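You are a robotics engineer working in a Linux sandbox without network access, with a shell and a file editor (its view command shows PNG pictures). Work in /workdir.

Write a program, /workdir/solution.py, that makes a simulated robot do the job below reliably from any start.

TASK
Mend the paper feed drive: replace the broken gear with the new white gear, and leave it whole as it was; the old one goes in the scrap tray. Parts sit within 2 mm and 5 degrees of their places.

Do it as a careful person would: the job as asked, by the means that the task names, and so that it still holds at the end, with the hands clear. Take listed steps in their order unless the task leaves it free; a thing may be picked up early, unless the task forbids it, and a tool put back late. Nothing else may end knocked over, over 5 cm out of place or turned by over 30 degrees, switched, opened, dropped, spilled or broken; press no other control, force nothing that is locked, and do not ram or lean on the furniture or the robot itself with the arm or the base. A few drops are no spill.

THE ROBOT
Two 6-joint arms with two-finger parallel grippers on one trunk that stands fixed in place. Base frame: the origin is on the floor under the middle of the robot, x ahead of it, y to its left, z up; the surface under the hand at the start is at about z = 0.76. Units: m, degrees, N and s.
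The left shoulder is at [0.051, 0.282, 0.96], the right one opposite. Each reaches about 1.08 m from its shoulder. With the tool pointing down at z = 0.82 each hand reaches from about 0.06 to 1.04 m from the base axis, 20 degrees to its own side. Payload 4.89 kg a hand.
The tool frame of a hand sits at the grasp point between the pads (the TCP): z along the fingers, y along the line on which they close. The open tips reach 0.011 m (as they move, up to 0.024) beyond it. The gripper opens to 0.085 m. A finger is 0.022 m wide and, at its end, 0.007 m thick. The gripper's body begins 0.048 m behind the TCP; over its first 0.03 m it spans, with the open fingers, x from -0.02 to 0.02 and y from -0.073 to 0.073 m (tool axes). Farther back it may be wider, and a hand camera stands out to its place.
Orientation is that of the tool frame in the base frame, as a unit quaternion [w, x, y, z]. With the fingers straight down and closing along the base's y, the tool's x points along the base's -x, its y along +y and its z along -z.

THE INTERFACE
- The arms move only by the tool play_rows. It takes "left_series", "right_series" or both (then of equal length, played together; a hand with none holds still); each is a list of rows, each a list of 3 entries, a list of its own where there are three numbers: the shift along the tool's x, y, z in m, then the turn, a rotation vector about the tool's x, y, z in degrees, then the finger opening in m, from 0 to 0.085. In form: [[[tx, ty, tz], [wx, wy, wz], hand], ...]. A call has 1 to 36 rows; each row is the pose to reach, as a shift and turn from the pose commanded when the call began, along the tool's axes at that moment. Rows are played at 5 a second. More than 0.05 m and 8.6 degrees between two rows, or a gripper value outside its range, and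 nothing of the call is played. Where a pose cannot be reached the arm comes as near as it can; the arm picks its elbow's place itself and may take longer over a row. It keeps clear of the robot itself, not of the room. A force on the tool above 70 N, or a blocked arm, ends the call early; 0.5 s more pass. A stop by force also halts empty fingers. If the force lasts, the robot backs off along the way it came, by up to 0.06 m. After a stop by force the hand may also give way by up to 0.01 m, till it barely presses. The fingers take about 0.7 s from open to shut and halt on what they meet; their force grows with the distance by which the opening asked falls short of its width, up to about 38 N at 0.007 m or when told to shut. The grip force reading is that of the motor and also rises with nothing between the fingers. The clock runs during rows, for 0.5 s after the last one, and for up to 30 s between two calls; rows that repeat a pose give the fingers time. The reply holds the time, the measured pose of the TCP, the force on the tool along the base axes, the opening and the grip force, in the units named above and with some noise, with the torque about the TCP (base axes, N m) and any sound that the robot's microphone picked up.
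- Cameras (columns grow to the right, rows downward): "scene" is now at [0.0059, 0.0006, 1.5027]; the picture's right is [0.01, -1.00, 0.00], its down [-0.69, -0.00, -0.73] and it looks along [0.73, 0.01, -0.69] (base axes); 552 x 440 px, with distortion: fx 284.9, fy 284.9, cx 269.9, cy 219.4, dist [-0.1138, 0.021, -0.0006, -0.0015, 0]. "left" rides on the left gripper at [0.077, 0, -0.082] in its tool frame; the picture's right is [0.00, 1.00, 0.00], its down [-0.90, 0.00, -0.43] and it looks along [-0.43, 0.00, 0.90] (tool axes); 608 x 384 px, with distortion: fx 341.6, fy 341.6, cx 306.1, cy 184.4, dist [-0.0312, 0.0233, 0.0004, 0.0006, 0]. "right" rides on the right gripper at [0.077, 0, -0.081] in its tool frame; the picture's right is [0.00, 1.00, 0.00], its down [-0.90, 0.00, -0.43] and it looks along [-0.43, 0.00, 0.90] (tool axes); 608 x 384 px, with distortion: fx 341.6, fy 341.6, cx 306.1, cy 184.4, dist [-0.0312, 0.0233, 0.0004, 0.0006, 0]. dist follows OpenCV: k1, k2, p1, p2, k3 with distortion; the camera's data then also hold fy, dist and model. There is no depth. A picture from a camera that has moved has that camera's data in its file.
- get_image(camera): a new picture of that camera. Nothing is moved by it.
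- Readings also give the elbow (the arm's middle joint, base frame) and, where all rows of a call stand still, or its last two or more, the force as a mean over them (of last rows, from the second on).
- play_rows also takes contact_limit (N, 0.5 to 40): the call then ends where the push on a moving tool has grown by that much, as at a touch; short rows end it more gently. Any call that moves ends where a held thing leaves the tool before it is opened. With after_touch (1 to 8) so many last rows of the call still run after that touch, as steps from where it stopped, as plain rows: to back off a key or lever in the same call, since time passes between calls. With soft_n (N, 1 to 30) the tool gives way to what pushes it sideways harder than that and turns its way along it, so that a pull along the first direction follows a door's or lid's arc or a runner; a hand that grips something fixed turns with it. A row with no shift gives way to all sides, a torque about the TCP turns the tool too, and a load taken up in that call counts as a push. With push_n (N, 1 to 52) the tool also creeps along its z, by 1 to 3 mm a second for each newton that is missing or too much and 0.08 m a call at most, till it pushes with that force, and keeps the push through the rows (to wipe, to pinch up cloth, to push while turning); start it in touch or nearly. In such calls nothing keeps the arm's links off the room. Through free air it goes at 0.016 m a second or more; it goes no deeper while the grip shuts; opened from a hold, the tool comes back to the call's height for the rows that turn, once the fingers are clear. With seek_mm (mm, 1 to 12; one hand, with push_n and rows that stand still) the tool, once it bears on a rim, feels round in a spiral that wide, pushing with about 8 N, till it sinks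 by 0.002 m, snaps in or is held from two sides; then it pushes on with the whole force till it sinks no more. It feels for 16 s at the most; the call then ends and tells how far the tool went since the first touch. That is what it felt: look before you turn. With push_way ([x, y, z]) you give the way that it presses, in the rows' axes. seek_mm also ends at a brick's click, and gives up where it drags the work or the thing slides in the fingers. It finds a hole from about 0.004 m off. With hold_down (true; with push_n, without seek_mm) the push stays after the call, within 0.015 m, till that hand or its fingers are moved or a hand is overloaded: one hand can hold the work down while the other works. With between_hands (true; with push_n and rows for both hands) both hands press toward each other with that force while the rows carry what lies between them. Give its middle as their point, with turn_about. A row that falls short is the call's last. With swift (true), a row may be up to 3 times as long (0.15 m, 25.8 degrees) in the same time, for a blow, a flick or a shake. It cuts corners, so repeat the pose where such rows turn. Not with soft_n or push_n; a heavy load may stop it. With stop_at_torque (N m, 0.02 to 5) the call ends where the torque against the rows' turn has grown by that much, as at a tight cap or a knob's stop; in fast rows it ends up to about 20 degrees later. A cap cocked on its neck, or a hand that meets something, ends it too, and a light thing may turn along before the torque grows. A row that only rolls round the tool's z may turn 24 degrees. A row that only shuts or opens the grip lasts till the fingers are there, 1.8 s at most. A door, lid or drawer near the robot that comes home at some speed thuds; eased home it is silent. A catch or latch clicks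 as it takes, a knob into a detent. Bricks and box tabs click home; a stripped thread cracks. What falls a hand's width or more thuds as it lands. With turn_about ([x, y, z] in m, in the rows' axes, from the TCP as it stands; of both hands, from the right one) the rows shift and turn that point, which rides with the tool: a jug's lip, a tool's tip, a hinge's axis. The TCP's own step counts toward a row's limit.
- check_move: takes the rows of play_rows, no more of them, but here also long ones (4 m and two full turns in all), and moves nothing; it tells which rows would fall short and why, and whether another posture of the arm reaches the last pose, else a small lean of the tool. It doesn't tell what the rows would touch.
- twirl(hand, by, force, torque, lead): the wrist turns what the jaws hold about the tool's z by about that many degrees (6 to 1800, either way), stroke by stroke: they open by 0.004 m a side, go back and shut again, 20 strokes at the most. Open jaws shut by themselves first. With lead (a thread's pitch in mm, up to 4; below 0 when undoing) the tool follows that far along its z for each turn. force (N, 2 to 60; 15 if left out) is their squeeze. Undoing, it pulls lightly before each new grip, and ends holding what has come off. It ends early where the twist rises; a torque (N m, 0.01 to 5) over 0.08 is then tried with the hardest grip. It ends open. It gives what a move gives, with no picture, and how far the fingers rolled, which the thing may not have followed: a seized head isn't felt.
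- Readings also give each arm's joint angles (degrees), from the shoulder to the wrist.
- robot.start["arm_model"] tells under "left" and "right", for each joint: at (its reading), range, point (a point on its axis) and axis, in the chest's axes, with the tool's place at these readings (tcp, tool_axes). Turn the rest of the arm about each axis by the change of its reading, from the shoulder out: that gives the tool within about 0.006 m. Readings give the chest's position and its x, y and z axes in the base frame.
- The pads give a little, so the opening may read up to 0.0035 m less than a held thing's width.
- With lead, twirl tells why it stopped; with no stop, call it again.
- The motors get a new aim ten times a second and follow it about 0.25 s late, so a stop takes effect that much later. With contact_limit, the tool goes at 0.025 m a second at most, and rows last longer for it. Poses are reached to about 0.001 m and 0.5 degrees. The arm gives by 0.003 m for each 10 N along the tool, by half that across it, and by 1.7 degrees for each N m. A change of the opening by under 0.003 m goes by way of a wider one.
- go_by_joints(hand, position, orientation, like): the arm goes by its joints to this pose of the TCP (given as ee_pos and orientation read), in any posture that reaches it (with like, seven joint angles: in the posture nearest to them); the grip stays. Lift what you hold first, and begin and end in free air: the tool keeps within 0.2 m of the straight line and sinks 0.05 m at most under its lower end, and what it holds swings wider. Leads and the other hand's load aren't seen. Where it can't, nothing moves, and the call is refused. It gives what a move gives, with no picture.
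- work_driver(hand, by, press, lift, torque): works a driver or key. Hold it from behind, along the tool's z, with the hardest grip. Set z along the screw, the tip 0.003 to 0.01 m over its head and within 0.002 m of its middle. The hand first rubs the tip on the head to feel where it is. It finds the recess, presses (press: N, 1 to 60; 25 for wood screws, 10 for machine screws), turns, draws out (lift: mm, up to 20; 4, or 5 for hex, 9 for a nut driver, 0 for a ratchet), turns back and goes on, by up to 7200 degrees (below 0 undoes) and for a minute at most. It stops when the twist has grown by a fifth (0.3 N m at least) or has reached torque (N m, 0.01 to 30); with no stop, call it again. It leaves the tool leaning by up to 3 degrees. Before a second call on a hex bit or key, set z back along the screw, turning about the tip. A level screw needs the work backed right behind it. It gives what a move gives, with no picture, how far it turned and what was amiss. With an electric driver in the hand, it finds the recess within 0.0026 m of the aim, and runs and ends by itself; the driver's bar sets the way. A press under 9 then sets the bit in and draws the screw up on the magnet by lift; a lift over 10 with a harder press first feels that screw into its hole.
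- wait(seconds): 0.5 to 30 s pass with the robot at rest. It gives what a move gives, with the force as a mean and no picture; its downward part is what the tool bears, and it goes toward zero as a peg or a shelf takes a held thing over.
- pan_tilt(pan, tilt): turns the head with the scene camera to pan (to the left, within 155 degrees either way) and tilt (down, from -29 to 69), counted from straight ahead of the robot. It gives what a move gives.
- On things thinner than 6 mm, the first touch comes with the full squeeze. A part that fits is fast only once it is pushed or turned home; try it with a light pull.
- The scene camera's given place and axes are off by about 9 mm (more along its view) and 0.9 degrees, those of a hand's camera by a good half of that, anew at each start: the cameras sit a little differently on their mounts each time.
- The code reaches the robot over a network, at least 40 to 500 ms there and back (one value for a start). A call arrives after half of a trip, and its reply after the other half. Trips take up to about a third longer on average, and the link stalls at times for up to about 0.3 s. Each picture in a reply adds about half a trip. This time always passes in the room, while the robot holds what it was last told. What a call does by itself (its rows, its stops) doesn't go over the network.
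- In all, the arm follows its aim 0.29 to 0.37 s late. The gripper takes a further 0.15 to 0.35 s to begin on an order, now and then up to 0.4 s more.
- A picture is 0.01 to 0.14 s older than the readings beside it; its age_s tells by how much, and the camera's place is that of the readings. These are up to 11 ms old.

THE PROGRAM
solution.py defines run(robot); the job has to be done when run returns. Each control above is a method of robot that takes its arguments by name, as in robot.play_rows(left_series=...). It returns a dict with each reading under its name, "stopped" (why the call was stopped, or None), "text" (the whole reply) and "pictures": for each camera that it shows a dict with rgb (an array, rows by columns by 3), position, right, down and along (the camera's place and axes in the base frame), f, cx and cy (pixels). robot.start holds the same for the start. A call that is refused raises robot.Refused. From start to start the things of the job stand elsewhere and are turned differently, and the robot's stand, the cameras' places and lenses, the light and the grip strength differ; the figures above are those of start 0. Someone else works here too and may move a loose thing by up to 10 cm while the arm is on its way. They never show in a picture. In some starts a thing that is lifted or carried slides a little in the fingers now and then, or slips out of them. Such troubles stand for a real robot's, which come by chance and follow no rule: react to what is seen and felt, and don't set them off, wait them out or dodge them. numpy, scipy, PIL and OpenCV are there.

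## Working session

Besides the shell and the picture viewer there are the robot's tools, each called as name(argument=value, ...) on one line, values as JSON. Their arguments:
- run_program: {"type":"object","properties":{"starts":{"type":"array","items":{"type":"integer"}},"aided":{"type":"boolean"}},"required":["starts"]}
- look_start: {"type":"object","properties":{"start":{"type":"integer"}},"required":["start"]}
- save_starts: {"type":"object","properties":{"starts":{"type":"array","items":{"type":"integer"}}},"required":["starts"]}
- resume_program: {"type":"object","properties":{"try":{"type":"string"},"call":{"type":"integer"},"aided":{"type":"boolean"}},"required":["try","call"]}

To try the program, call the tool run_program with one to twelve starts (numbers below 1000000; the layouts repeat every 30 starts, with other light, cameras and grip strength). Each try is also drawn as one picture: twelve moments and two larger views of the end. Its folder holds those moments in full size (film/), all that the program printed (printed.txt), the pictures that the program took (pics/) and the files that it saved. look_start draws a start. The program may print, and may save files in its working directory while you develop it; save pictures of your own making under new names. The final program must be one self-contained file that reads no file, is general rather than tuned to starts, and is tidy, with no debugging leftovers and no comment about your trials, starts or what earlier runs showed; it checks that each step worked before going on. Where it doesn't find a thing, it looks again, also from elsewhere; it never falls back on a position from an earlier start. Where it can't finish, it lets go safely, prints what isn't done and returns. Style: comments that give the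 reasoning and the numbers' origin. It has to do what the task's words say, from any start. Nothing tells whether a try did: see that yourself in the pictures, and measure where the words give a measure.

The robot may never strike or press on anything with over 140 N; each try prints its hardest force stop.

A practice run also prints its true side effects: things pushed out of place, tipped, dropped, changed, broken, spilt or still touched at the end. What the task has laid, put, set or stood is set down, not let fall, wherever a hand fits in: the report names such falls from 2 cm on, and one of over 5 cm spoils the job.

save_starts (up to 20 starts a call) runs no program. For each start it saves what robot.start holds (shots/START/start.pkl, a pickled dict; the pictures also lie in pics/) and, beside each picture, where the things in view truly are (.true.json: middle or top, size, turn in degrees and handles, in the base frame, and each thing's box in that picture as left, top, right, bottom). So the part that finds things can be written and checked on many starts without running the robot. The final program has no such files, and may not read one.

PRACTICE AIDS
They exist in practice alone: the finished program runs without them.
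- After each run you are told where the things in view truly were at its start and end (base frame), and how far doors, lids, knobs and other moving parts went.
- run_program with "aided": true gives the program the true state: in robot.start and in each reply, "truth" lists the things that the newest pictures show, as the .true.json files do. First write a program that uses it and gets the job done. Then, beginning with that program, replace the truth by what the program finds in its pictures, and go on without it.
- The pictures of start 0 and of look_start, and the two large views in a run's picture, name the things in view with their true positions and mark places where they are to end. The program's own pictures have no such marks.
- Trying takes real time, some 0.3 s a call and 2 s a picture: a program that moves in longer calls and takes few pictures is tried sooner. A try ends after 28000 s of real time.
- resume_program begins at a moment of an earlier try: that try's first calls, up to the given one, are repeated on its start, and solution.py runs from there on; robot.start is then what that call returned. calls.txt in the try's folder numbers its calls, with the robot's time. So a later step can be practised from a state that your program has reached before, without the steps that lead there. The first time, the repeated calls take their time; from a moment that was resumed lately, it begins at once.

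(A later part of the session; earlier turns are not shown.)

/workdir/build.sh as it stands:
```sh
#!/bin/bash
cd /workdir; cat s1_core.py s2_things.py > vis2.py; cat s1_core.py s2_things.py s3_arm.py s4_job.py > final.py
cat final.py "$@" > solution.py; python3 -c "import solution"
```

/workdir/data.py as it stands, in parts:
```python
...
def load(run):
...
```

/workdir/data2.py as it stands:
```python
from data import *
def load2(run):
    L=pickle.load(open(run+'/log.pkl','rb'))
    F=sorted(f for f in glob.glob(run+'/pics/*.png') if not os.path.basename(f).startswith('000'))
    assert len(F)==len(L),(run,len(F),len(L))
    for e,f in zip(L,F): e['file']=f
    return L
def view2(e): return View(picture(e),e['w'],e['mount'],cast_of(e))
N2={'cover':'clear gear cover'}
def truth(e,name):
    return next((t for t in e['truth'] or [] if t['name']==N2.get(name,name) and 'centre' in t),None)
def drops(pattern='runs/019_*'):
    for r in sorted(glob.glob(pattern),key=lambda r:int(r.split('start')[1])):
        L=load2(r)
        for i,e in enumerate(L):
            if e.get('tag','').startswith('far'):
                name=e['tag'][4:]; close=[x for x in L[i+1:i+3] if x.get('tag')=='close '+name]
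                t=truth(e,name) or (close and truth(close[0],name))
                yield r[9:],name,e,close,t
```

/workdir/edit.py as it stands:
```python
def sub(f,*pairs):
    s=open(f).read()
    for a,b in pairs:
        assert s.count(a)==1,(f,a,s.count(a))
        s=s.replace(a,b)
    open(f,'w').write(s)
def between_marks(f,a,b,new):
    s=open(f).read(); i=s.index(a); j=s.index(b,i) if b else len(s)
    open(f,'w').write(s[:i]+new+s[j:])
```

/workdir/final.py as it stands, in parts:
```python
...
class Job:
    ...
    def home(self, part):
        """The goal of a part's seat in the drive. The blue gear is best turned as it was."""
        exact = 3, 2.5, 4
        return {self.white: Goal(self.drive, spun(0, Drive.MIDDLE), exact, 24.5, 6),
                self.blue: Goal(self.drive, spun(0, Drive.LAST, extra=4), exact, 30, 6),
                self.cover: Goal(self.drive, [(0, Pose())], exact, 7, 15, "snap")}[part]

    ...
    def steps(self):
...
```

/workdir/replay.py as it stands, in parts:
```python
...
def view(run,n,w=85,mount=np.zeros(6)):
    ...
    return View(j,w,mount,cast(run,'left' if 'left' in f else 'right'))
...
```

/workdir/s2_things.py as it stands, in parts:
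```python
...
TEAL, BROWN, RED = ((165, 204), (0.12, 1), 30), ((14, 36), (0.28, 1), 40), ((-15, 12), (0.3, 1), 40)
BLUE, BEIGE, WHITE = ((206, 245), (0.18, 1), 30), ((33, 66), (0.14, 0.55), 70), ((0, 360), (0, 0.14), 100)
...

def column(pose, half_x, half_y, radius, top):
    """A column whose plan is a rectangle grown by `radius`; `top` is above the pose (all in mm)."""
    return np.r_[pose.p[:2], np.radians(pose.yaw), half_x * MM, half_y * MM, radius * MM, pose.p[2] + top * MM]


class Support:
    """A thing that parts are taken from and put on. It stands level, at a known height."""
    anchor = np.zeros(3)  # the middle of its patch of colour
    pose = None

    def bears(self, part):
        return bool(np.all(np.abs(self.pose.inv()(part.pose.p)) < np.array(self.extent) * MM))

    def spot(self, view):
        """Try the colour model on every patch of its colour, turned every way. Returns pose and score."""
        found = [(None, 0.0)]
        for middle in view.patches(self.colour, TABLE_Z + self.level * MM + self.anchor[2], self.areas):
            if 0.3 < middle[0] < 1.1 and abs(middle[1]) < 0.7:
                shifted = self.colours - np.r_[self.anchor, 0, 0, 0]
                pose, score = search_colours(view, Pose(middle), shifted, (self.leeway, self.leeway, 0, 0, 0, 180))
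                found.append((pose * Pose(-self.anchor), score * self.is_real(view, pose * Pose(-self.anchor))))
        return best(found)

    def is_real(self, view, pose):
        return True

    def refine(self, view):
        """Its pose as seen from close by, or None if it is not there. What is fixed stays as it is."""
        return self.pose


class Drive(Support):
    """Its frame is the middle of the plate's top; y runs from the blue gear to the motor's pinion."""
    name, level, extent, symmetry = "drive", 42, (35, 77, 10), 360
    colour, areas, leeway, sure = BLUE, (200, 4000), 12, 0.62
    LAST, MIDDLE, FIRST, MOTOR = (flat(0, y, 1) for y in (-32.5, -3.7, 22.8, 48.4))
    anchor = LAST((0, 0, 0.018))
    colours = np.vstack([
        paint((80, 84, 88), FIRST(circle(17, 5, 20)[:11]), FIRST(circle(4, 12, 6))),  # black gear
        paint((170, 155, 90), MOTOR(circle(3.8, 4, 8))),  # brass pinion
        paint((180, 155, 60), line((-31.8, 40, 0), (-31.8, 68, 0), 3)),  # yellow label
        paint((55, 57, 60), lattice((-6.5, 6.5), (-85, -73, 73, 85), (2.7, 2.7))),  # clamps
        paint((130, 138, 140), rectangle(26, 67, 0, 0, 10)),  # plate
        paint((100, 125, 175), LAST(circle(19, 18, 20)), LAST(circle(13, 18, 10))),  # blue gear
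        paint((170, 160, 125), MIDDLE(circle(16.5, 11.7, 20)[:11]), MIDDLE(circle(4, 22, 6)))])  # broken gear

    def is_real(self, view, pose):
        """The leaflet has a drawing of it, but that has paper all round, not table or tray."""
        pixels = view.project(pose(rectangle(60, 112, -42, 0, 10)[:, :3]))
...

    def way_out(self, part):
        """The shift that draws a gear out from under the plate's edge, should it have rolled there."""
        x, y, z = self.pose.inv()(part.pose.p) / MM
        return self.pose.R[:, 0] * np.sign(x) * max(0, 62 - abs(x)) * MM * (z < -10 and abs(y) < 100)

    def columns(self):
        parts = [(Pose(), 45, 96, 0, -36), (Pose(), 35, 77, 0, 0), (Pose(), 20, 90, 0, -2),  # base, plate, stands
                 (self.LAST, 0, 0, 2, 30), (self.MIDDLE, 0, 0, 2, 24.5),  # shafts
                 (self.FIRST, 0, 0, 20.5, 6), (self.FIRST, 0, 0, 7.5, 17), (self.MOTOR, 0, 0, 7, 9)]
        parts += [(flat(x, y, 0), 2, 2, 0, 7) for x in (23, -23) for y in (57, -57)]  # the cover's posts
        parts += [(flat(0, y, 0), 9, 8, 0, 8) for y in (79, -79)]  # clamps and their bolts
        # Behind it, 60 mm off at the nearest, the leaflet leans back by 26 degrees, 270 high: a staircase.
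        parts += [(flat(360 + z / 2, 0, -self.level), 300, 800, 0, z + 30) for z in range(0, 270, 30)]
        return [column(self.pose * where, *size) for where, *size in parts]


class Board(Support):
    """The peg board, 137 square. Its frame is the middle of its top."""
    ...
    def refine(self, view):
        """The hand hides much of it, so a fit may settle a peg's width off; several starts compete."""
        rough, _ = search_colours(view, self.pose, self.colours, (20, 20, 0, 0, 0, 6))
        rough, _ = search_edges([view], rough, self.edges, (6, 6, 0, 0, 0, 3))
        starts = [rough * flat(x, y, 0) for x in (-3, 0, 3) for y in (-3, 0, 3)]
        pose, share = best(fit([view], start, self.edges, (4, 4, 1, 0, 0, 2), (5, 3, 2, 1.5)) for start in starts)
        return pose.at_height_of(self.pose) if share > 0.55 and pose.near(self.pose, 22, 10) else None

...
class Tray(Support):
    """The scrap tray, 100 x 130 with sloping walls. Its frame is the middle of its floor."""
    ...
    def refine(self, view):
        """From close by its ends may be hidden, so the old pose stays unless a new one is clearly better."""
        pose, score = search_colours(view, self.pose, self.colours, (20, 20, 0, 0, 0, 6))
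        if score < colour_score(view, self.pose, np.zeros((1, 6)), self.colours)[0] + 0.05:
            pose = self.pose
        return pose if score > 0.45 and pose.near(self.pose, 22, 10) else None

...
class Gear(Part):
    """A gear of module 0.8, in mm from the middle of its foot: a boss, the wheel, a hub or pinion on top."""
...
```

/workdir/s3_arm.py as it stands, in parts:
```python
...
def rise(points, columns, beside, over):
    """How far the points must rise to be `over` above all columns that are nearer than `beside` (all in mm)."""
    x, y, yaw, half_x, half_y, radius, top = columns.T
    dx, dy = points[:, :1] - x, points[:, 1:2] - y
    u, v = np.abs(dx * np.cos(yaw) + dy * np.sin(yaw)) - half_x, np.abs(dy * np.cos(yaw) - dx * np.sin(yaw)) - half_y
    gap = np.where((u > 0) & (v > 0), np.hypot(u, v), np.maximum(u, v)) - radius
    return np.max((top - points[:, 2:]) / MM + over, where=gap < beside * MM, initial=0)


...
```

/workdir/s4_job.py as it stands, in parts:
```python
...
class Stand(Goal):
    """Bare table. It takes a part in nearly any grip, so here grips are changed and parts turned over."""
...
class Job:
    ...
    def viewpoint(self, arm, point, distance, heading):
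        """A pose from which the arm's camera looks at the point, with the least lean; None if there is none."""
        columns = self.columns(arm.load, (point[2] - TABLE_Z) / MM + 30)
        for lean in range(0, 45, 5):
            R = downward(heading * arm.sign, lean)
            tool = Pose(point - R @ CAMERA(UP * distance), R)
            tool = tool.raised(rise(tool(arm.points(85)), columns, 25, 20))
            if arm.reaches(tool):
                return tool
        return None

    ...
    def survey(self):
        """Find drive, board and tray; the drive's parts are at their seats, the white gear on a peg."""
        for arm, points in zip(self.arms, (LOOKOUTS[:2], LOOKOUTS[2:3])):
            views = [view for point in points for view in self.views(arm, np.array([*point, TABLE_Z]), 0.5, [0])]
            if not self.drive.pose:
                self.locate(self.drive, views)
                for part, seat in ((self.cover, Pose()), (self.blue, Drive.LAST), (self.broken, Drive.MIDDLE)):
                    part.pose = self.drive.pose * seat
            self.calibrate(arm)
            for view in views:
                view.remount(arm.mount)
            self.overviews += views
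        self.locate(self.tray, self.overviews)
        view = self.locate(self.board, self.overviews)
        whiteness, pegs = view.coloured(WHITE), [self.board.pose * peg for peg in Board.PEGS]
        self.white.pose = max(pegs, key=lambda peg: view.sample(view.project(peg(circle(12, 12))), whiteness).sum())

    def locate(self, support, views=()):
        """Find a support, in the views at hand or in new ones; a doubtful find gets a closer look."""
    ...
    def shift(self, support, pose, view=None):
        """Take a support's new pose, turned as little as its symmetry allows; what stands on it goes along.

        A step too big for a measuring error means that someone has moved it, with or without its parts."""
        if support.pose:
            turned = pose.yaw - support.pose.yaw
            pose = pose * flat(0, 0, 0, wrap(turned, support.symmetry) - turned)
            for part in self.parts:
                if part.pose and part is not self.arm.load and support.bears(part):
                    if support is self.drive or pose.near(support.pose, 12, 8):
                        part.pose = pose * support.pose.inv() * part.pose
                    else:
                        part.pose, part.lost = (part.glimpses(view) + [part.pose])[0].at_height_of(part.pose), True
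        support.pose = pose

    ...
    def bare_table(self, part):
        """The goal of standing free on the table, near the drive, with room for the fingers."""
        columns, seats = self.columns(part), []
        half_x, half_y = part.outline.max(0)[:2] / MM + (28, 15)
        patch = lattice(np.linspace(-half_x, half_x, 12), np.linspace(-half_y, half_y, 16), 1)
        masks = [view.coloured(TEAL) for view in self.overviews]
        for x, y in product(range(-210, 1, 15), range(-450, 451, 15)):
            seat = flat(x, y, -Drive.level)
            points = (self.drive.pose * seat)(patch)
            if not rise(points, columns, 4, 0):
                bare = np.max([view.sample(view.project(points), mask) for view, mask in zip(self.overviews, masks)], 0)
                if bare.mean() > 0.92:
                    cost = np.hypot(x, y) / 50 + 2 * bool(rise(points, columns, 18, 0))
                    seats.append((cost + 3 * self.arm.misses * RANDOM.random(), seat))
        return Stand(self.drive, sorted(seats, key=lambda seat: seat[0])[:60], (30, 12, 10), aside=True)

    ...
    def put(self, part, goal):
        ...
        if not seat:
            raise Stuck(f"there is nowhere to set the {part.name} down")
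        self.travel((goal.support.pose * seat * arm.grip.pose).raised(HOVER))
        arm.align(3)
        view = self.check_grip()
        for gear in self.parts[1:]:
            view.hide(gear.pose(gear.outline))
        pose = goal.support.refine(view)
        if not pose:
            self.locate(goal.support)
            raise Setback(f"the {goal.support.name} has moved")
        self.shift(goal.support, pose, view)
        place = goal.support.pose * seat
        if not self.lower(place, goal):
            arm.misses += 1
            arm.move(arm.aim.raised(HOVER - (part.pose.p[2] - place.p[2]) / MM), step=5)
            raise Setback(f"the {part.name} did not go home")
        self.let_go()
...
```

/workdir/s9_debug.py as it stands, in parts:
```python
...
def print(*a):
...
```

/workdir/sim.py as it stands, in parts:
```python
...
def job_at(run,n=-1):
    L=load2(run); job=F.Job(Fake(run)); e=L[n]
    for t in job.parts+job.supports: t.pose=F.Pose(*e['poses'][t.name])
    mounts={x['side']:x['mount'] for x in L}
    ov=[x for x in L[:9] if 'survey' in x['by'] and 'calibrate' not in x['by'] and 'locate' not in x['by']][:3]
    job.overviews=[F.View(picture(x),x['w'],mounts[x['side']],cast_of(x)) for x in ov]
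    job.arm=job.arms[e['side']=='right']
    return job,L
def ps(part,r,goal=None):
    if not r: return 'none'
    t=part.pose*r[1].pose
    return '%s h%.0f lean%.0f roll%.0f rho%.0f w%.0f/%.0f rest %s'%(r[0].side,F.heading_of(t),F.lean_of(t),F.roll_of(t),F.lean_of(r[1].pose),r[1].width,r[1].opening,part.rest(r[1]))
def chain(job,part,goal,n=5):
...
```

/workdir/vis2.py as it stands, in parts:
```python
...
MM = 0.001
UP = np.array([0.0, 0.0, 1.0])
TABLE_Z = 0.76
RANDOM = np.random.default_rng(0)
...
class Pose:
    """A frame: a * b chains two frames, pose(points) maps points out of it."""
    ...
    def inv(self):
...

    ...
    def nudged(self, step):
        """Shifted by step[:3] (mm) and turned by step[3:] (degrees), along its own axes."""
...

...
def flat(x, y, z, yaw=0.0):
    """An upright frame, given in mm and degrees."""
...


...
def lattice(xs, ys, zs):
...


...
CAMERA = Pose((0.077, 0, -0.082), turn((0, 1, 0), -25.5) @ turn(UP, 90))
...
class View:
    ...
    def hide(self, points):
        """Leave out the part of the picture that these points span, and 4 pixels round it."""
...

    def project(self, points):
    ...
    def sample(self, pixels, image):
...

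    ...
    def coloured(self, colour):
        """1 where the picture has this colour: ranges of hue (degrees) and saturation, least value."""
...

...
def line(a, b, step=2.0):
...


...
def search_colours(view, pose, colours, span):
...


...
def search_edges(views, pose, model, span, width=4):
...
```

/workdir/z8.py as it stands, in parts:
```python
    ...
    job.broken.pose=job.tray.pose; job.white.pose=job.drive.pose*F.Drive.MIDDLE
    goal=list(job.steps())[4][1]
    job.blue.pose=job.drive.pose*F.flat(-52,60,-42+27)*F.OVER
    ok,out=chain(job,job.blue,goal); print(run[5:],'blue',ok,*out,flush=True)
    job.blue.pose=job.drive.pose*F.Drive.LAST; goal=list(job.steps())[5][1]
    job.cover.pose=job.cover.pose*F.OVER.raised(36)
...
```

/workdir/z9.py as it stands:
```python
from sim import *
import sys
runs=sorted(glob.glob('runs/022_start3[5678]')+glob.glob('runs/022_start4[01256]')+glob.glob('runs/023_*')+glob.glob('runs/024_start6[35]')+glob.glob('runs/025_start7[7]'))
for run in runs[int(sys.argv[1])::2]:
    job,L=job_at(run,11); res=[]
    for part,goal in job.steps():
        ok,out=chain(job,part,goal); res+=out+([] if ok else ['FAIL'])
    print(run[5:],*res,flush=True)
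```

View /workdir/pics/z1.png

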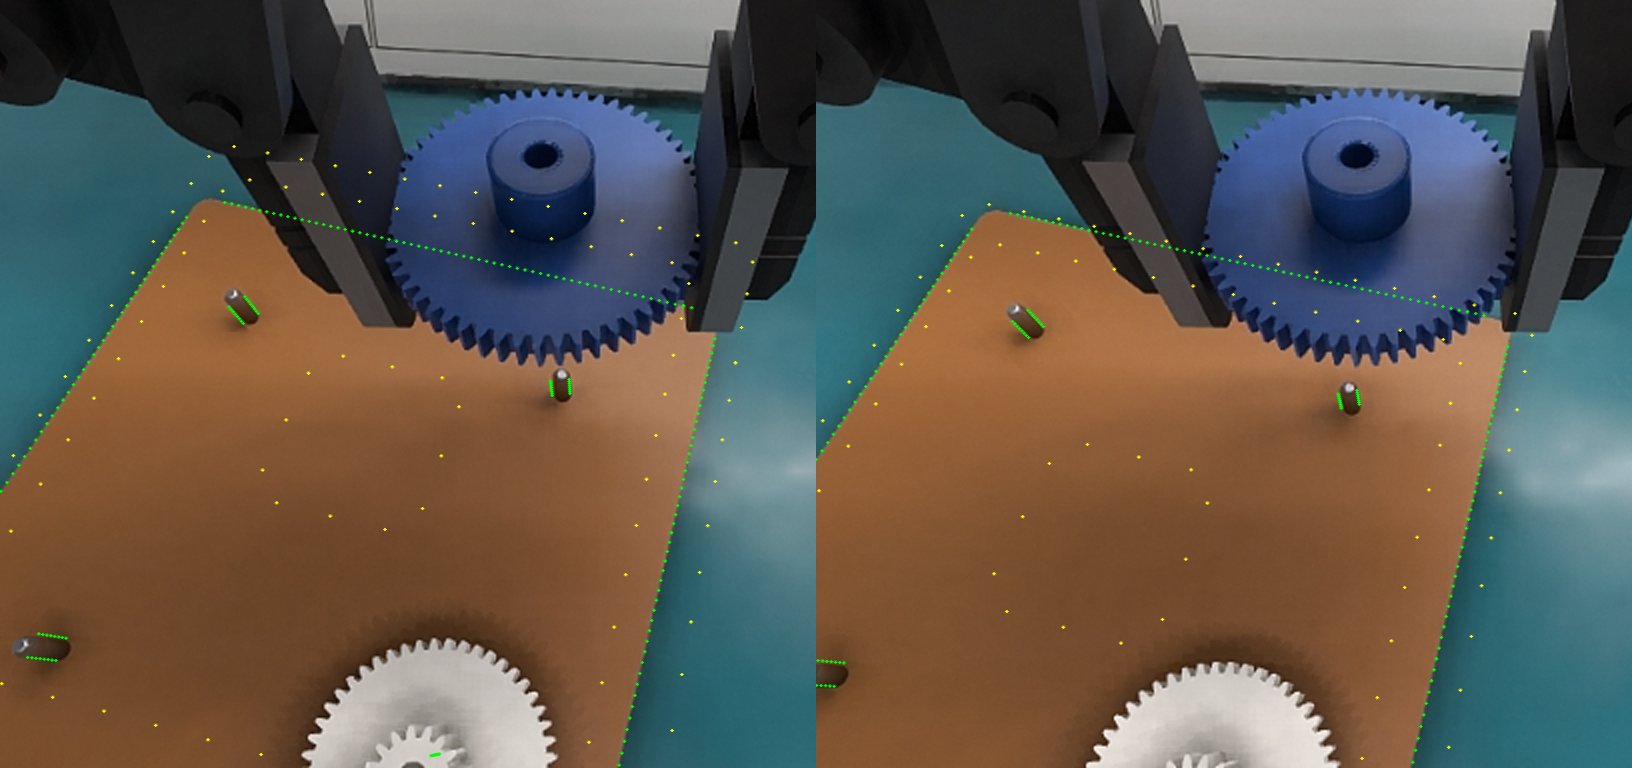

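```bash
cd /workdir && cat > p12.py <<'EOF'
from edit import *
sub('s2_things.py',
('''        rough, _ = search_colours(view, self.pose, self.colours, (20, 20, 0, 0, 0, 6))
        rough, _ = search_edges([view], rough, self.edges, (6, 6, 0, 0, 0, 3))
        starts = [rough * flat(x, y, 0) for x in (-3, 0, 3) for y in (-3, 0, 3)]
''','''        rough, _ = search_edges([view], self.pose, self.edges, (14, 14, 0, 0, 0, 6))
        starts = [self.pose] + [rough * flat(x, y, 0) for x in (-3, 0, 3) for y in (-3, 0, 3)]
'''),
('if share > 0.55 and pose.near(self.pose, 22, 10) else None','if share > 0.55 else None'),
('if score > 0.45 and pose.near(self.pose, 22, 10) else None','if score > 0.45 else None'),
('''    def spot(self, view):''','''    def is_at(self, pose):
        """Does the pose differ from the known one by no more than pictures from afar and from close by do?"""
        return pose is not None and pose.near(self.pose, 10, 5)

    def spot(self, view):'''),
('''def column(pose, half_x, half_y, radius, top):
    """A column whose plan is a rectangle grown by `radius`; `top` is above the pose (all in mm)."""
    return np.r_[pose.p[:2], np.radians(pose.yaw), half_x * MM, half_y * MM, radius * MM, pose.p[2] + top * MM]
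''','''def column(pose, half_x, half_y, radius, top, slope=0):
    """A column whose plan is a rectangle grown by `radius`; `top` is above the pose (mm) and may slope along x."""
    return np.r_[pose.p[:2], np.radians(pose.yaw), half_x * MM, half_y * MM, radius * MM, slope, pose.p[2] + top * MM]
'''),
('''        # Behind it, 60 mm off at the nearest, the leaflet leans back by 26 degrees, 270 high: a staircase.
        parts += [(flat(360 + z / 2, 0, -self.level), 300, 800, 0, z + 30) for z in range(0, 270, 30)]
''','''        # Where the bare table ends, the leaflet may stand: it leans back by 26 degrees and is 270 high.
        parts += [(flat(x + 70, y, -self.level), 70, 30, 0, 155, 2) for x, y in zip(self.room, self.STRIPS)]
'''),
('''    anchor = LAST((0, 0, 0.018))
''','''    anchor = LAST((0, 0, 0.018))
    # How far the bare table reaches behind it, strip by strip along y; the leaflet needs 60 to stay clear of it.
    STRIPS = np.arange(-720, 721, 60)
    room = np.full(len(STRIPS), 60)
'''),
('''    def way_out(self''','''    def measure_room(self, views):
        """The strips are sampled 15 mm wider on each side and count 10 mm short, so no corner is missed."""
        xs = np.arange(70, 301, 10)
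        cells = np.array([[lattice(x, y + np.arange(-45, 46, 10), -self.level) for x in xs] for y in self.STRIPS])
        self.room = 60 + 10 * np.cumprod(bareness(views, self.pose(cells)) > 0.75, axis=1).sum(1).clip(1) - 10

    def way_out(self'''),
('''class Support:''','''def bareness(views, patches):
    """For each patch of points on the table, the share of them that some view shows bare."""
    return np.max([view.sample(view.project(patches), view.coloured(TEAL)) for view in views], axis=0).mean(-1)


class Support:'''))
sub('s3_arm.py',
('radius, top = columns.T','radius, slope, top = columns.T'),
('''    u, v = np.abs(dx * np.cos(yaw) + dy * np.sin(yaw)) - half_x, np.abs(dy * np.cos(yaw) - dx * np.sin(yaw)) - half_y
''','''    ahead, aside = dx * np.cos(yaw) + dy * np.sin(yaw), dy * np.cos(yaw) - dx * np.sin(yaw)
    u, v = np.abs(ahead) - half_x, np.abs(aside) - half_y
'''),
('''    return np.max((top - points''','''    top = top + slope * np.minimum(ahead + beside * MM, half_x)
    return np.max((top - points'''))
sub('s4_job.py',
('''        if not pose:
            self.locate(goal.support)''','''        if not goal.support.is_at(pose):
            self.locate(goal.support)'''),
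('pose.near(support.pose, 12, 8)','support.is_at(pose)'),
('''        self.locate(self.tray, self.overviews)
''','''        self.drive.measure_room(self.overviews)
        self.locate(self.tray, self.overviews)
'''),
('''        """A pose from which the arm's camera looks at the point, with the least lean; None if there is none."""
        columns = self.columns(arm.load, (point[2] - TABLE_Z) / MM + 30)
''','''        """A pose from which the arm's camera looks at the point, with the least lean; None if there is none.

        A load fills the picture from its middle on, so the point is then kept 11 degrees away from that."""
        columns = self.columns(arm.load, (point[2] - TABLE_Z) / MM + 30)
        sight = CAMERA(np.array([0, -0.2 * bool(arm.load), 1]) * distance)
'''),
('R @ CAMERA(UP * distance)','R @ sight'))
between_marks('s4_job.py','        masks = [view.coloured(TEAL)','        return Stand(','''        spots = [flat(x, y, -Drive.level) for x, y in product(range(-210, 1, 15), range(-450, 451, 15))]
        patches = np.array([(self.drive.pose * spot)(patch) for spot in spots])
        for spot, points, bare in zip(spots, patches, bareness(self.overviews, patches)):
            if bare > 0.92 and not rise(points, columns, 4, 0):
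                cost = np.hypot(*spot.p[:2]) / 0.05 + 2 * bool(rise(points, columns, 18, 0))
                seats.append((cost + 3 * self.arm.misses * RANDOM.random(), spot))
''')
EOF
python3 p12.py && ./build.sh s9_debug.py && cat > t_ref.py <<'EOF'
from replay import *
import pickle,sys
G={'blue gear':Gear("blue gear", BLUE, 56, 13.2, 18, 27),'white gear':Gear("white gear", WHITE, 50, 6.8, 11.7, 22),'broken gear':Gear("b", BEIGE, 50, 6.8, 11.7, 22)}
rng=np.random.default_rng(0); kind=sys.argv[1]; near=[]; far=[]
for r in sorted(glob.glob('runs/02[2-689]_*')):
    run=r[5:]; L=pickle.load(open(r+'/log.pkl','rb'))
    for i,e in enumerate(L):
        if 'check_grip' not in e['by'] or 'lower' in e['by'] or not e['truth']: continue
        S=Board() if kind=='board' else Tray(); t=next((t for t in e['truth'] if t['name']==('gear peg board' if kind=='board' else 'scrap tray') and 'centre' in t),None)
        held=next(iter(e['after']),None)
        if not t or held!=('blue gear' if kind=='board' else 'broken gear'): continue
        true=flat(*np.array(t['centre'][:2])*1000,760+S.level,t['yaw']+90); H=Pose(*e['after'][held][:2])
        if np.hypot(*(H.p-true.p)[:2])>(0.06 if kind=='board' else .02): continue
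        v=view(run,i+1,e['w'],e['mount'])
        for k,g in G.items(): v.hide((H if k==held else Pose(*e['poses'][k]))(g.outline))
        def err(p): 
            q=true.inv()(H.p); return np.linalg.norm((p(q)-true(q))[:2])/MM
        row=[]
        for k in range(3):
            S.pose=true.nudged(rng.uniform(-1,1,6)*(5,5,0,0,0,2)); p=S.refine(v); row.append(err(p) if S.is_at(p) else -1)
        near.append(row)
        if min(row)<0 or max(row)>(2.5 if kind=='board' else 8): print(run,i+1,np.array(row))
        for k in range(6):
            a=rng.uniform(0,6.28); d=rng.uniform(15,100); S.pose=true.nudged((d*np.cos(a),d*np.sin(a),0,0,0,rng.uniform(-15,15))); p=S.refine(v); far.append(S.is_at(p))
            if far[-1]: print('   false',run,i+1,round(d),round(err(p)))
near=np.array(near); print(kind,len(near),'rejected',(near<0).mean(),'rms',np.sqrt((near[near>=0]**2).mean()),'false',np.mean(far),len(far))
EOF
(python3 t_ref.py board > c0.txt 2>&1 & python3 t_ref.py tray > c1.txt 2>&1; wait); cat c0.txt c1.txt
```

```text
026_start78 28 [6.1 6.1 6.1]
board 49 rejected 0.0 rms 1.3756354627493748 false 0.0 294
tray 43 rejected 0.0 rms 1.603519406805119 false 0.0 258
```

```bash
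cd /workdir && grep 'pic 2[89]' runs/026_start78/debug.txt | cut -c1-190; cat > t_room.py <<'EOF'
from sim import *
ims=[]
for run in ['runs/026_start79','runs/026_start91','runs/029_start99','runs/029_start98','runs/024_start63','runs/023_start2']:
    job,L=job_at(run,11); job.drive.measure_room(job.overviews); print(run[5:],job.drive.room.tolist())
    v=job.overviews[1]; im=np.clip(v.rgb,0,255).astype(np.uint8).copy()
    for x,y in zip(job.drive.room,job.drive.STRIPS):
        a,b=v.project(job.drive.pose(np.array([[x,y-30,-42],[x,y+30,-42]])*MM)); cv2.line(im,tuple(a.round().astype(int)),tuple(b.round().astype(int)),(255,0,0),1)
    ims.append(im[::-1,::-1])
cv2.imwrite('pics/z1.png',np.vstack([np.hstack(ims[:3]),np.hstack(ims[3:])])[...,::-1])
EOF
python3 t_room.py
```

```text
  pic 28 held blue gear [757.5 133.3 810.5] yaw 46.8 tilt 1.9 share 0.86 step [ 0.8  0.2  0.4  1.7  0.7 -0.0] err [ 1.0  1.2 -0.0] true tilt 1 yaw 205.0 0.4s
  pic 28 refine peg board [736.5 175.0 766.0] yaw 166.8 tilt 0.0 [-7.5  2.2  0.0  0.0  0.0  0.1] err [ 5.5 -1.0] true tilt 0 yaw -14.0
  pic 29 placed blue gear [764.4 126.8 766.7] yaw 46.7 tilt 0.5 share 0.90 step [ 0.7 -0.8  0.7  0.5 -0.6 -0.0] err [1.3 0.7 1.2] true tilt 0 yaw 205.0 0.2s
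026_start79 [190, 150, 60, 60, 60, 60, 60, 60, 290, 290, 290, 190, 70, 60, 60, 60, 60, 60, 60, 60, 60, 60, 60, 60, 60]
026_start91 [170, 140, 60, 60, 60, 60, 60, 60, 290, 290, 290, 80, 80, 80, 90, 90, 90, 90, 90, 60, 60, 60, 60, 60, 60]
029_start99 [150, 100, 60, 60, 60, 60, 60, 60, 290, 290, 290, 60, 60, 60, 70, 70, 70, 80, 80, 60, 60, 60, 60, 60, 60]
029_start98 [180, 150, 60, 60, 60, 60, 60, 60, 290, 290, 290, 290, 100, 90, 80, 80, 70, 70, 60, 60, 60, 60, 60, 60, 60]
024_start63 [120, 90, 60, 60, 60, 60, 60, 60, 290, 290, 290, 90, 90, 80, 80, 80, 70, 70, 70, 60, 60, 60, 60, 60, 60]
023_start2 [150, 130, 60, 60, 60, 60, 60, 60, 290, 290, 290, 60, 60, 60, 80, 80, 90, 90, 100, 60, 60, 60, 60, 60, 60]
```

View /workdir/pics/z1.png

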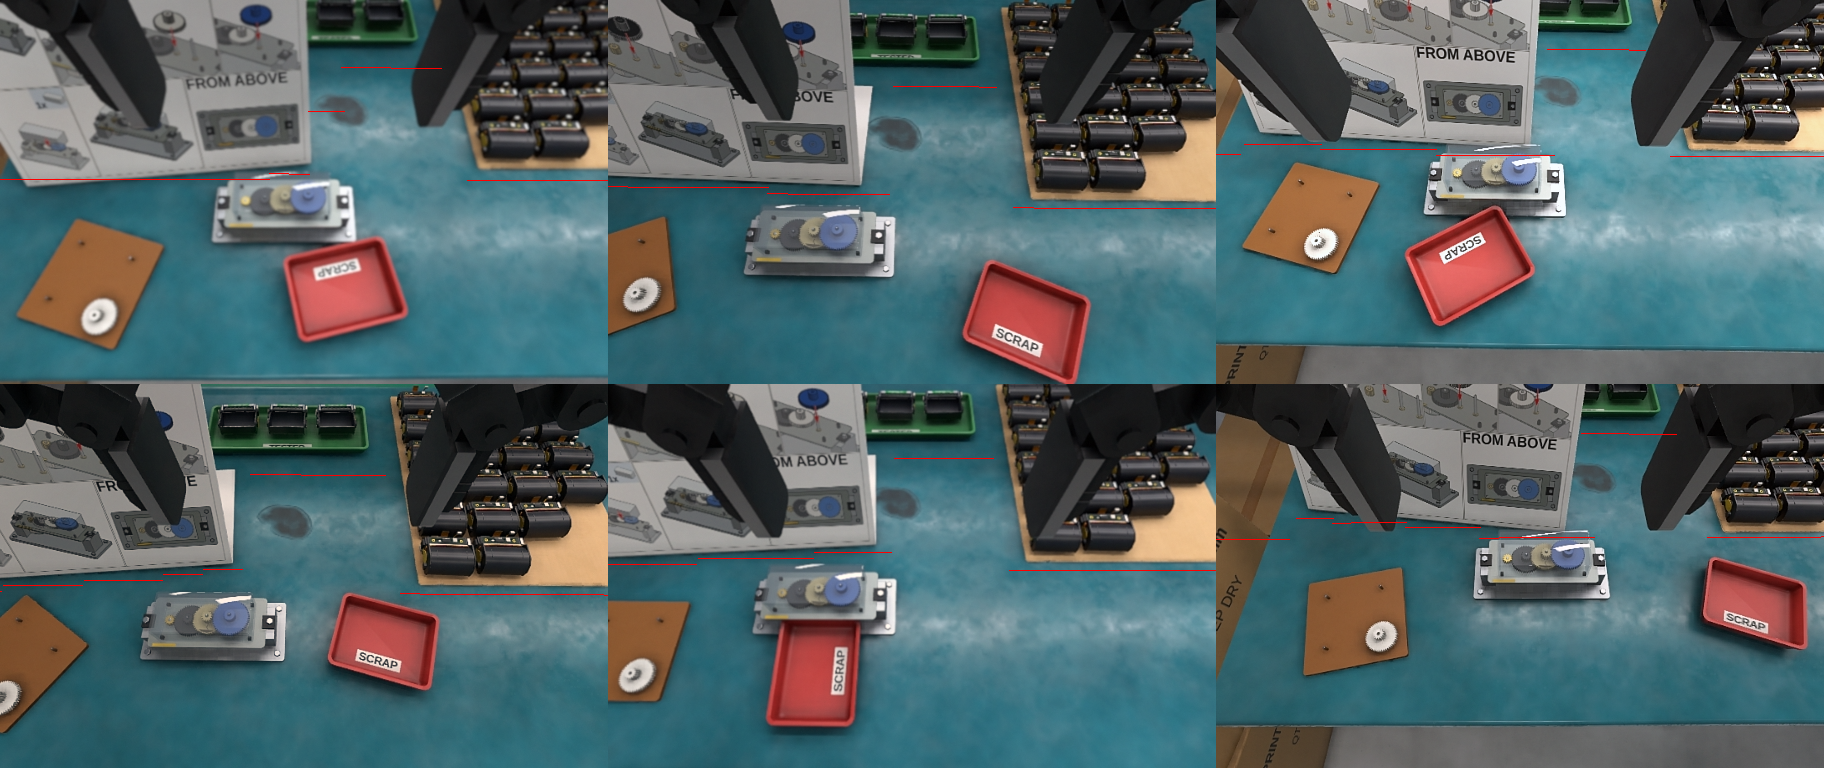

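```bash
cd /workdir && python3 - <<'EOF'
from edit import *
sub('sim.py',("    job.arm=job.arms[e['side']=='right']\n","    job.arm=job.arms[e['side']=='right']; job.drive.measure_room(job.overviews)\n"),
("def ps(part","def steps(job): return [(s.args[0],s.args[1]) for _,s in job.steps()[1:-1]]\ndef ps(part"))
sub('z9.py',("for part,goal in job.steps():\n        ok,out=chain(job,part,goal)","for part,aim in steps(job):\n        ok,out=chain(job,part,aim(part))"))
sub('z8.py',("goal=list(job.steps())[4][1]","goal=job.home(job.blue)"),("goal=list(job.steps())[5][1]","goal=job.home(job.cover)"))
EOF
cat > z10.py <<'EOF'
from sim import *
job,L=job_at('runs/029_start99'); job.cover.pose=F.Pose(*L[-1]['after']['cover'][:2]); print(*chain(job,job.cover,job.home(job.cover)))
EOF
python3 z10.py; (python3 z9.py 0 > z9a.txt & python3 z9.py 1 > z9b.txt; wait); cat z9a.txt z9b.txt | sed 's/ roll-\?0//g; s/ rest [-0-9]*//g; s/right/r/g; s/left/l/g; s/ rho[-0-9]*//g; s/ w[0-9/]*//g; s/lean-0/lean0/g; s/ lean0//g' | cut -c5-220
```

```text
True ['[right h95 lean0 roll0 rho0 w54/67 rest 0 0.3s]']
start35 [r h90 0.3s] [r h90 0.5s] [r h90 0.4s] [r h87 0.4s] [r h87 0.5s] [r h90 0.2s]
start37 [r h89 0.3s] [l h-90 0.9s] [l h-90 0.4s] [l h-93 0.4s] [l h-93 0.5s] [l h-90 0.2s]
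start40 [r h90 0.2s] [r h90 lean5 0.6s] [r h90 0.3s] [r h97 0.4s] [r h97 lean5 0.4s] [r h90 0.2s]
start42 [r h90 0.3s] [r h90 lean10 0.8s] [r h90 0.4s] [r h92 0.5s] [r h92 lean10 0.5s] [r h90 0.3s]
start46 [r h90 0.3s] [r h90 lean10 1.0s] [r h90 0.4s] [r h95 lean5 0.4s] [r h80 lean10 0.5s] [r h90 0.2s]
start1 [r h90 0.2s] [l h-90 2.1s] [l h-90 0.3s] [l h-97 0.4s] [l h-97 0.4s] [l h-90 0.2s]
start39 [r h90 0.4s] [l h-90 1.9s] [l h-90 0.5s] [l h-89 0.5s] [l h-89 0.5s] [r h90 0.3s]
start44 [r h90 0.3s] [r h90 0.5s] [r h90 0.4s] [r h94 0.4s] [r h94 0.5s] [r h90 0.3s]
start65 [r h90 0.2s] [r h90 0.5s] [r h90 0.4s] [r h87 0.4s] [r h87 0.5s] [r h90 0.2s]
start36 [r h90 0.3s] [l h-90 1.6s] [l h-90 0.4s] [l h-93 0.5s] [l h-93 0.5s] [l h-90 0.3s]
start38 [r h90 0.2s] [l h-90 2.0s] [l h-90 0.3s] [l h-93 0.4s] [l h-93 0.4s] [l h-90 0.2s]
start41 [r h90 0.3s] [r h90 lean20 1.9s] [r h90 0.4s] [r h72 lean5 0.4s] [r h87 lean20 0.7s] [r h90 0.2s]
start45 [r h90 0.2s] [r h90 0.4s] [r h90 0.4s] [r h88 0.4s] [r h88 0.4s] [r h90 0.2s]
start0 [r h90 0.2s] [r h90 0.5s] [r h90 0.4s] [r h94 0.4s] [r h94 0.5s] [r h90 0.2s]
start2 [r h90 0.3s] [r h90 lean15 1.5s] [r h90 0.4s] [r h87 lean5 0.4s] [r h87 lean15 0.6s] [r h90 0.2s]
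start43 [r h90 0.3s] [l h-90 1.0s] [l h-90 0.4s] [l h-85 0.4s] [l h-85 0.5s] [l h-90 0.3s]
start63 [r h90 0.3s] [l h-90 1.6s] [l h-90 0.4s] [l h-90 0.4s] [l h-90 0.5s] [l h-90 0.3s]
start77 [r h91 0.3s] [r h91 lean5 0.8s] [r h91 0.4s] [r h98 0.4s] [r h83 lean5 0.5s] [r h91 0.2s]
```

run_program(starts=[110,111,112,113,114,115,116,117,118,119,120,121], aided=true)

```text
start 110: the program ran to its end; ended at 255 s after 116 calls; force stops 0; side effects: none; picture: runs/030_start110/film.png
truly, at the start (base frame, m): black gear middle [0.74, 0.093, 0.81], turned -90.0 degrees; white gear middle [0.636, 0.294, 0.777], turned -73.0 degrees; blue gear middle [0.74, 0.038, 0.816], turned -90.0 degrees; clear gear cover middle [0.74, 0.07, 0.82], turned -90.0 degrees; broken gear middle [0.74, 0.066, 0.814], turned -90.0 degrees; scrap tray top [0.725, -0.165, 0.764], turned -86.0 degrees; scrap tray middle [0.725, -0.165, 0.772], turned -86.0 degrees; gear peg board middle [0.661, 0.341, 0.768], turned -73.0 degrees; printer module middle [0.858, -0.269, 0.779], turned 88.0 degrees; small module board middle [0.877, -0.269, 0.786], turned 88.0 degrees; printer module middle [0.859, -0.349, 0.779], turned 88.0 degrees; small module board middle [0.878, -0.35, 0.786], turned 88.0 degrees; printer module middle [0.926, -0.27, 0.779], turned 89.0 degrees; small module board middle [0.945, -0.271, 0.786], turned 89.0 degrees; printer module middle [0.925, -0.35, 0.779], turned 90.0 degrees; small module board middle [0.945, -0.35, 0.786], turned 90.0 degrees
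truly, at the end (base frame, m): black gear middle [0.74, 0.093, 0.81], turned -90.0 degrees; white gear middle [0.74, 0.067, 0.814], turned -75.0 degrees; blue gear middle [0.74, 0.038, 0.816], turned -90.0 degrees; clear gear cover middle [0.74, 0.07, 0.82], turned -90.0 degrees; broken gear middle [0.725, -0.165, 0.775], turned -86.0 degrees; scrap tray top [0.725, -0.165, 0.764], turned -86.0 degrees; gear peg board middle [0.661, 0.34, 0.768], turned -72.0 degrees

start 111: the program ran to its end; ended at 239 s after 115 calls; force stops 0; side effects: none; picture: runs/030_start111/film.png
truly, at the start (base frame, m): black gear middle [0.74, -0.007, 0.81], turned -90.0 degrees; white gear middle [0.649, 0.192, 0.777], turned -79.0 degrees; blue gear middle [0.74, -0.062, 0.816], turned -90.0 degrees; clear gear cover middle [0.74, -0.03, 0.82], turned -90.0 degrees; broken gear middle [0.74, -0.034, 0.814], turned -90.0 degrees; scrap tray top [0.665, -0.252, 0.764], turned -61.0 degrees; gear peg board middle [0.679, 0.236, 0.768], turned -79.0 degrees; leaflet middle [0.925, 0.133, 0.893], turned -93.0 degrees; scrap tray middle [0.665, -0.252, 0.772], turned -61.0 degrees
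truly, at the end (base frame, m): black gear middle [0.74, -0.007, 0.81], turned -90.0 degrees; white gear middle [0.74, -0.034, 0.814], turned -75.0 degrees; blue gear middle [0.74, -0.062, 0.816], turned -89.0 degrees; clear gear cover middle [0.74, -0.03, 0.82], turned -90.0 degrees; broken gear middle [0.664, -0.249, 0.775], turned -91.0 degrees; scrap tray top [0.665, -0.252, 0.764], turned -61.0 degrees; scrap tray middle [0.665, -0.252, 0.772], turned -61.0 degrees

start 112: the program ran to its end; ended at 235 s after 106 calls; force stops 0; side effects: none; picture: runs/030_start112/film.png
truly, at the start (base frame, m): black gear middle [0.79, -0.007, 0.81], turned -90.0 degrees; white gear middle [0.674, 0.129, 0.777], turned -96.0 degrees; blue gear middle [0.79, -0.062, 0.816], turned -90.0 degrees; clear gear cover middle [0.79, -0.03, 0.82], turned -90.0 degrees; broken gear middle [0.79, -0.034, 0.814], turned -90.0 degrees; scrap tray top [0.726, -0.234, 0.764], turned -61.0 degrees; gear peg board middle [0.716, 0.163, 0.768], turned -96.0 degrees; scrap tray middle [0.726, -0.234, 0.772], turned -61.0 degrees; leaflet middle [0.976, 0.175, 0.893], turned -81.0 degrees
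truly, at the end (base frame, m): black gear middle [0.79, -0.007, 0.81], turned -90.0 degrees; white gear middle [0.79, -0.034, 0.814], turned -90.0 degrees; blue gear middle [0.79, -0.062, 0.816], turned -90.0 degrees; clear gear cover middle [0.79, -0.03, 0.82], turned -90.0 degrees; broken gear middle [0.726, -0.232, 0.775], turned -91.0 degrees; scrap tray top [0.726, -0.234, 0.764], turned -61.0 degrees

start 113: the program ran to its end; ended at 217 s after 104 calls; force stops 0; side effects: none; picture: runs/030_start113/film.png
truly, at the start (base frame, m): black gear middle [0.89, -0.057, 0.81], turned -90.0 degrees; white gear middle [0.758, 0.107, 0.777], turned -99.0 degrees; blue gear middle [0.89, -0.112, 0.816], turned -90.0 degrees; clear gear cover middle [0.89, -0.08, 0.82], turned -90.0 degrees; scrap tray top [0.878, -0.343, 0.764], turned -94.0 degrees; gear peg board middle [0.801, 0.138, 0.768], turned -99.0 degrees
truly, at the end (base frame, m): black gear middle [0.89, -0.057, 0.81], turned -90.0 degrees; white gear middle [0.89, -0.084, 0.814], turned -105.0 degrees; blue gear middle [0.89, -0.112, 0.816], turned -90.0 degrees; clear gear cover middle [0.89, -0.08, 0.82], turned -90.0 degrees; broken gear middle [0.877, -0.342, 0.775], turned -94.0 degrees; scrap tray top [0.878, -0.343, 0.764], turned -94.0 degrees

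start 114: the program ran to its end; ended at 237 s after 121 calls; force stops 0; side effects: none; picture: runs/030_start114/film.png
truly, at the start (base frame, m): black gear middle [0.79, -0.007, 0.81], turned -90.0 degrees; white gear middle [0.698, 0.126, 0.777], turned -51.0 degrees; blue gear middle [0.79, -0.062, 0.816], turned -90.0 degrees; clear gear cover middle [0.79, -0.03, 0.82], turned -90.0 degrees; broken gear middle [0.79, -0.034, 0.814], turned -90.0 degrees; scrap tray top [0.676, -0.235, 0.764], turned -104.0 degrees; gear peg board middle [0.703, 0.18, 0.768], turned -51.0 degrees; scrap tray middle [0.676, -0.235, 0.772], turned -104.0 degrees; leaflet middle [0.949, 0.084, 0.893], turned -86.0 degrees; printer module middle [0.908, -0.369, 0.779], turned 88.0 degrees; small module board middle [0.927, -0.369, 0.786], turned 88.0 degrees; printer module middle [0.909, -0.449, 0.779], turned 88.0 degrees; small module board middle [0.929, -0.45, 0.786], turned 88.0 degrees
truly, at the end (base frame, m): black gear middle [0.79, -0.007, 0.81], turned -90.0 degrees; white gear middle [0.698, 0.126, 0.777], turned -51.0 degrees; blue gear middle [0.65, 0.185, 0.779], turned -96.0 degrees; clear gear cover middle [0.67, -0.03, 0.778], turned -90.0 degrees; broken gear middle [0.79, -0.034, 0.814], turned -90.0 degrees; scrap tray top [0.676, -0.235, 0.764], turned -104.0 degrees; scrap tray middle [0.676, -0.235, 0.772], turned -104.0 degrees
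Stopping, because the broken gear is not to be seen. Not done: scrap the broken gear, fit the white gear, refit the blue gear, refit the cover, check the scrap tray.

start 115: the program ran to its end; ended at 230 s after 107 calls; force stops 0; side effects: none; picture: runs/030_start115/film.png
truly, at the start (base frame, m): black gear middle [0.84, 0.093, 0.81], turned -90.0 degrees; white gear middle [0.726, 0.302, 0.777], turned -113.0 degrees; blue gear middle [0.84, 0.038, 0.816], turned -90.0 degrees; clear gear cover middle [0.84, 0.07, 0.82], turned -90.0 degrees; broken gear middle [0.84, 0.066, 0.814], turned -90.0 degrees; scrap tray top [0.736, 0.066, 0.767], turned -22.0 degrees; gear peg board middle [0.775, 0.323, 0.768], turned -113.0 degrees; scrap tray middle [0.736, 0.066, 0.775], turned -22.0 degrees
truly, at the end (base frame, m): black gear middle [0.84, 0.093, 0.81], turned -90.0 degrees; white gear middle [0.84, 0.066, 0.814], turned -105.0 degrees; blue gear middle [0.84, 0.038, 0.816], turned -90.0 degrees; clear gear cover middle [0.84, 0.07, 0.82], turned -90.0 degrees; broken gear middle [0.737, 0.067, 0.778], turned -96.0 degrees; scrap tray top [0.736, 0.066, 0.767], turned -22.0 degrees

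start 116: the program ran to its end; ended at 254 s after 111 calls; force stops 0; side effects: none; picture: runs/030_start116/film.png
truly, at the start (base frame, m): black gear middle [0.84, 0.043, 0.81], turned -90.0 degrees; white gear middle [0.768, 0.211, 0.777], turned -88.0 degrees; blue gear middle [0.84, -0.012, 0.816], turned -90.0 degrees; clear gear cover middle [0.84, 0.02, 0.82], turned -90.0 degrees; broken gear middle [0.84, 0.016, 0.814], turned -90.0 degrees; scrap tray top [0.769, -0.177, 0.764], turned -87.0 degrees; gear peg board middle [0.805, 0.25, 0.768], turned -88.0 degrees; scrap tray middle [0.769, -0.177, 0.772], turned -87.0 degrees
truly, at the end (base frame, m): black gear middle [0.84, 0.043, 0.81], turned -90.0 degrees; white gear middle [0.84, 0.016, 0.814], turned -91.0 degrees; blue gear middle [0.84, -0.013, 0.816], turned -90.0 degrees; clear gear cover middle [0.84, 0.02, 0.82], turned -90.0 degrees; broken gear middle [0.77, -0.171, 0.775], turned -87.0 degrees; scrap tray top [0.769, -0.177, 0.764], turned -87.0 degrees

start 117: the program ran to its end; ended at 264 s after 114 calls; force stops 0; side effects: none; picture: runs/030_start117/film.png
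truly, at the start (base frame, m): black gear middle [0.84, -0.057, 0.81], turned -90.0 degrees; white gear middle [0.707, 0.052, 0.777], turned -76.0 degrees; blue gear middle [0.84, -0.112, 0.816], turned -90.0 degrees; clear gear cover middle [0.84, -0.08, 0.82], turned -90.0 degrees; broken gear middle [0.84, -0.084, 0.814], turned -90.0 degrees; scrap tray top [0.781, -0.371, 0.764], turned -123.0 degrees; gear peg board middle [0.734, 0.098, 0.768], turned -76.0 degrees
truly, at the end (base frame, m): black gear middle [0.84, -0.057, 0.81], turned -90.0 degrees; white gear middle [0.84, -0.084, 0.814], turned -77.0 degrees; blue gear middle [0.84, -0.112, 0.816], turned -90.0 degrees; clear gear cover middle [0.84, -0.08, 0.82], turned -90.0 degrees; broken gear middle [0.78, -0.37, 0.775], turned -93.0 degrees; scrap tray top [0.781, -0.371, 0.764], turned -123.0 degrees; scrap tray middle [0.781, -0.371, 0.772], turned -123.0 degrees

start 118: the program ran to its end; ended at 242 s after 109 calls; force stops 0; side effects: none; picture: runs/030_start118/film.png
truly, at the start (base frame, m): black gear middle [0.79, -0.007, 0.81], turned -90.0 degrees; white gear middle [0.682, 0.181, 0.777], turned -104.0 degrees; blue gear middle [0.79, -0.062, 0.816], turned -90.0 degrees; clear gear cover middle [0.79, -0.03, 0.82], turned -90.0 degrees; broken gear middle [0.79, -0.034, 0.814], turned -90.0 degrees; scrap tray top [0.828, -0.216, 0.764], turned -68.0 degrees; gear peg board middle [0.728, 0.208, 0.768], turned -104.0 degrees; scrap tray middle [0.828, -0.216, 0.772], turned -68.0 degrees
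truly, at the end (base frame, m): black gear middle [0.79, -0.007, 0.81], turned -90.0 degrees; white gear middle [0.79, -0.033, 0.814], turned -105.0 degrees; blue gear middle [0.79, -0.062, 0.817], turned -91.0 degrees; clear gear cover middle [0.79, -0.03, 0.82], turned -90.0 degrees; broken gear middle [0.829, -0.216, 0.775], turned -172.0 degrees; scrap tray top [0.828, -0.216, 0.764], turned -68.0 degrees

start 119: the program ran to its end; ended at 249 s after 110 calls; force stops 0; side effects: none; picture: runs/030_start119/film.png
truly, at the start (base frame, m): black gear middle [0.84, -0.007, 0.81], turned -90.0 degrees; white gear middle [0.727, 0.202, 0.777], turned -103.0 degrees; blue gear middle [0.84, -0.062, 0.816], turned -90.0 degrees; clear gear cover middle [0.84, -0.03, 0.82], turned -90.0 degrees; broken gear middle [0.84, -0.034, 0.814], turned -90.0 degrees; scrap tray top [0.769, -0.224, 0.764], turned -57.0 degrees; scrap tray middle [0.769, -0.224, 0.772], turned -57.0 degrees; gear peg board middle [0.773, 0.231, 0.768], turned -103.0 degrees
truly, at the end (base frame, m): black gear middle [0.84, -0.007, 0.81], turned -90.0 degrees; white gear middle [0.84, -0.034, 0.814], turned -106.0 degrees; blue gear middle [0.84, -0.062, 0.816], turned -91.0 degrees; clear gear cover middle [0.84, -0.03, 0.82], turned -90.0 degrees; broken gear middle [0.768, -0.223, 0.775], turned -88.0 degrees; scrap tray top [0.769, -0.224, 0.764], turned -57.0 degrees

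start 120: the program ran to its end; ended at 255 s after 120 calls; force stops 0; side effects: none; picture: runs/030_start120/film.png
truly, at the start (base frame, m): black gear middle [0.79, 0.043, 0.81], turned -90.0 degrees; white gear middle [0.672, 0.172, 0.777], turned -71.0 degrees; blue gear middle [0.79, -0.012, 0.816], turned -90.0 degrees; clear gear cover middle [0.79, 0.02, 0.82], turned -90.0 degrees; broken gear middle [0.79, 0.016, 0.814], turned -90.0 degrees; scrap tray top [0.721, -0.245, 0.764], turned -92.0 degrees; gear peg board middle [0.695, 0.22, 0.768], turned -71.0 degrees; scrap tray middle [0.721, -0.245, 0.772], turned -92.0 degrees; leaflet middle [0.979, 0.199, 0.893], turned -98.0 degrees
truly, at the end (base frame, m): black gear middle [0.79, 0.043, 0.81], turned -90.0 degrees; white gear middle [0.79, 0.017, 0.814], turned -76.0 degrees; blue gear middle [0.79, -0.012, 0.816], turned -101.0 degrees; clear gear cover middle [0.79, 0.02, 0.82], turned -90.0 degrees; broken gear middle [0.719, -0.243, 0.775], turned -92.0 degrees; scrap tray top [0.721, -0.245, 0.764], turned -92.0 degrees

start 121: the program ran to its end; ended at 259 s after 112 calls; force stops 0; side effects: none; picture: runs/030_start121/film.png
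truly, at the start (base frame, m): black gear middle [0.74, 0.143, 0.81], turned -90.0 degrees; white gear middle [0.669, 0.334, 0.777], turned -68.0 degrees; blue gear middle [0.74, 0.088, 0.816], turned -90.0 degrees; clear gear cover middle [0.74, 0.12, 0.82], turned -90.0 degrees; broken gear middle [0.74, 0.116, 0.814], turned -90.0 degrees; scrap tray top [0.647, -0.141, 0.764], turned -112.0 degrees; gear peg board middle [0.69, 0.383, 0.768], turned -68.0 degrees; scrap tray middle [0.647, -0.141, 0.772], turned -112.0 degrees; leaflet middle [0.934, 0.281, 0.893], turned -92.0 degrees
truly, at the end (base frame, m): black gear middle [0.74, 0.143, 0.81], turned -90.0 degrees; white gear middle [0.74, 0.116, 0.814], turned -59.0 degrees; blue gear middle [0.74, 0.087, 0.816], turned -90.0 degrees; clear gear cover middle [0.74, 0.12, 0.82], turned -90.0 degrees; broken gear middle [0.646, -0.14, 0.775], turned -97.0 degrees; scrap tray top [0.647, -0.141, 0.764], turned -112.0 degrees; gear peg board middle [0.69, 0.384, 0.768], turned -67.0 degrees
```

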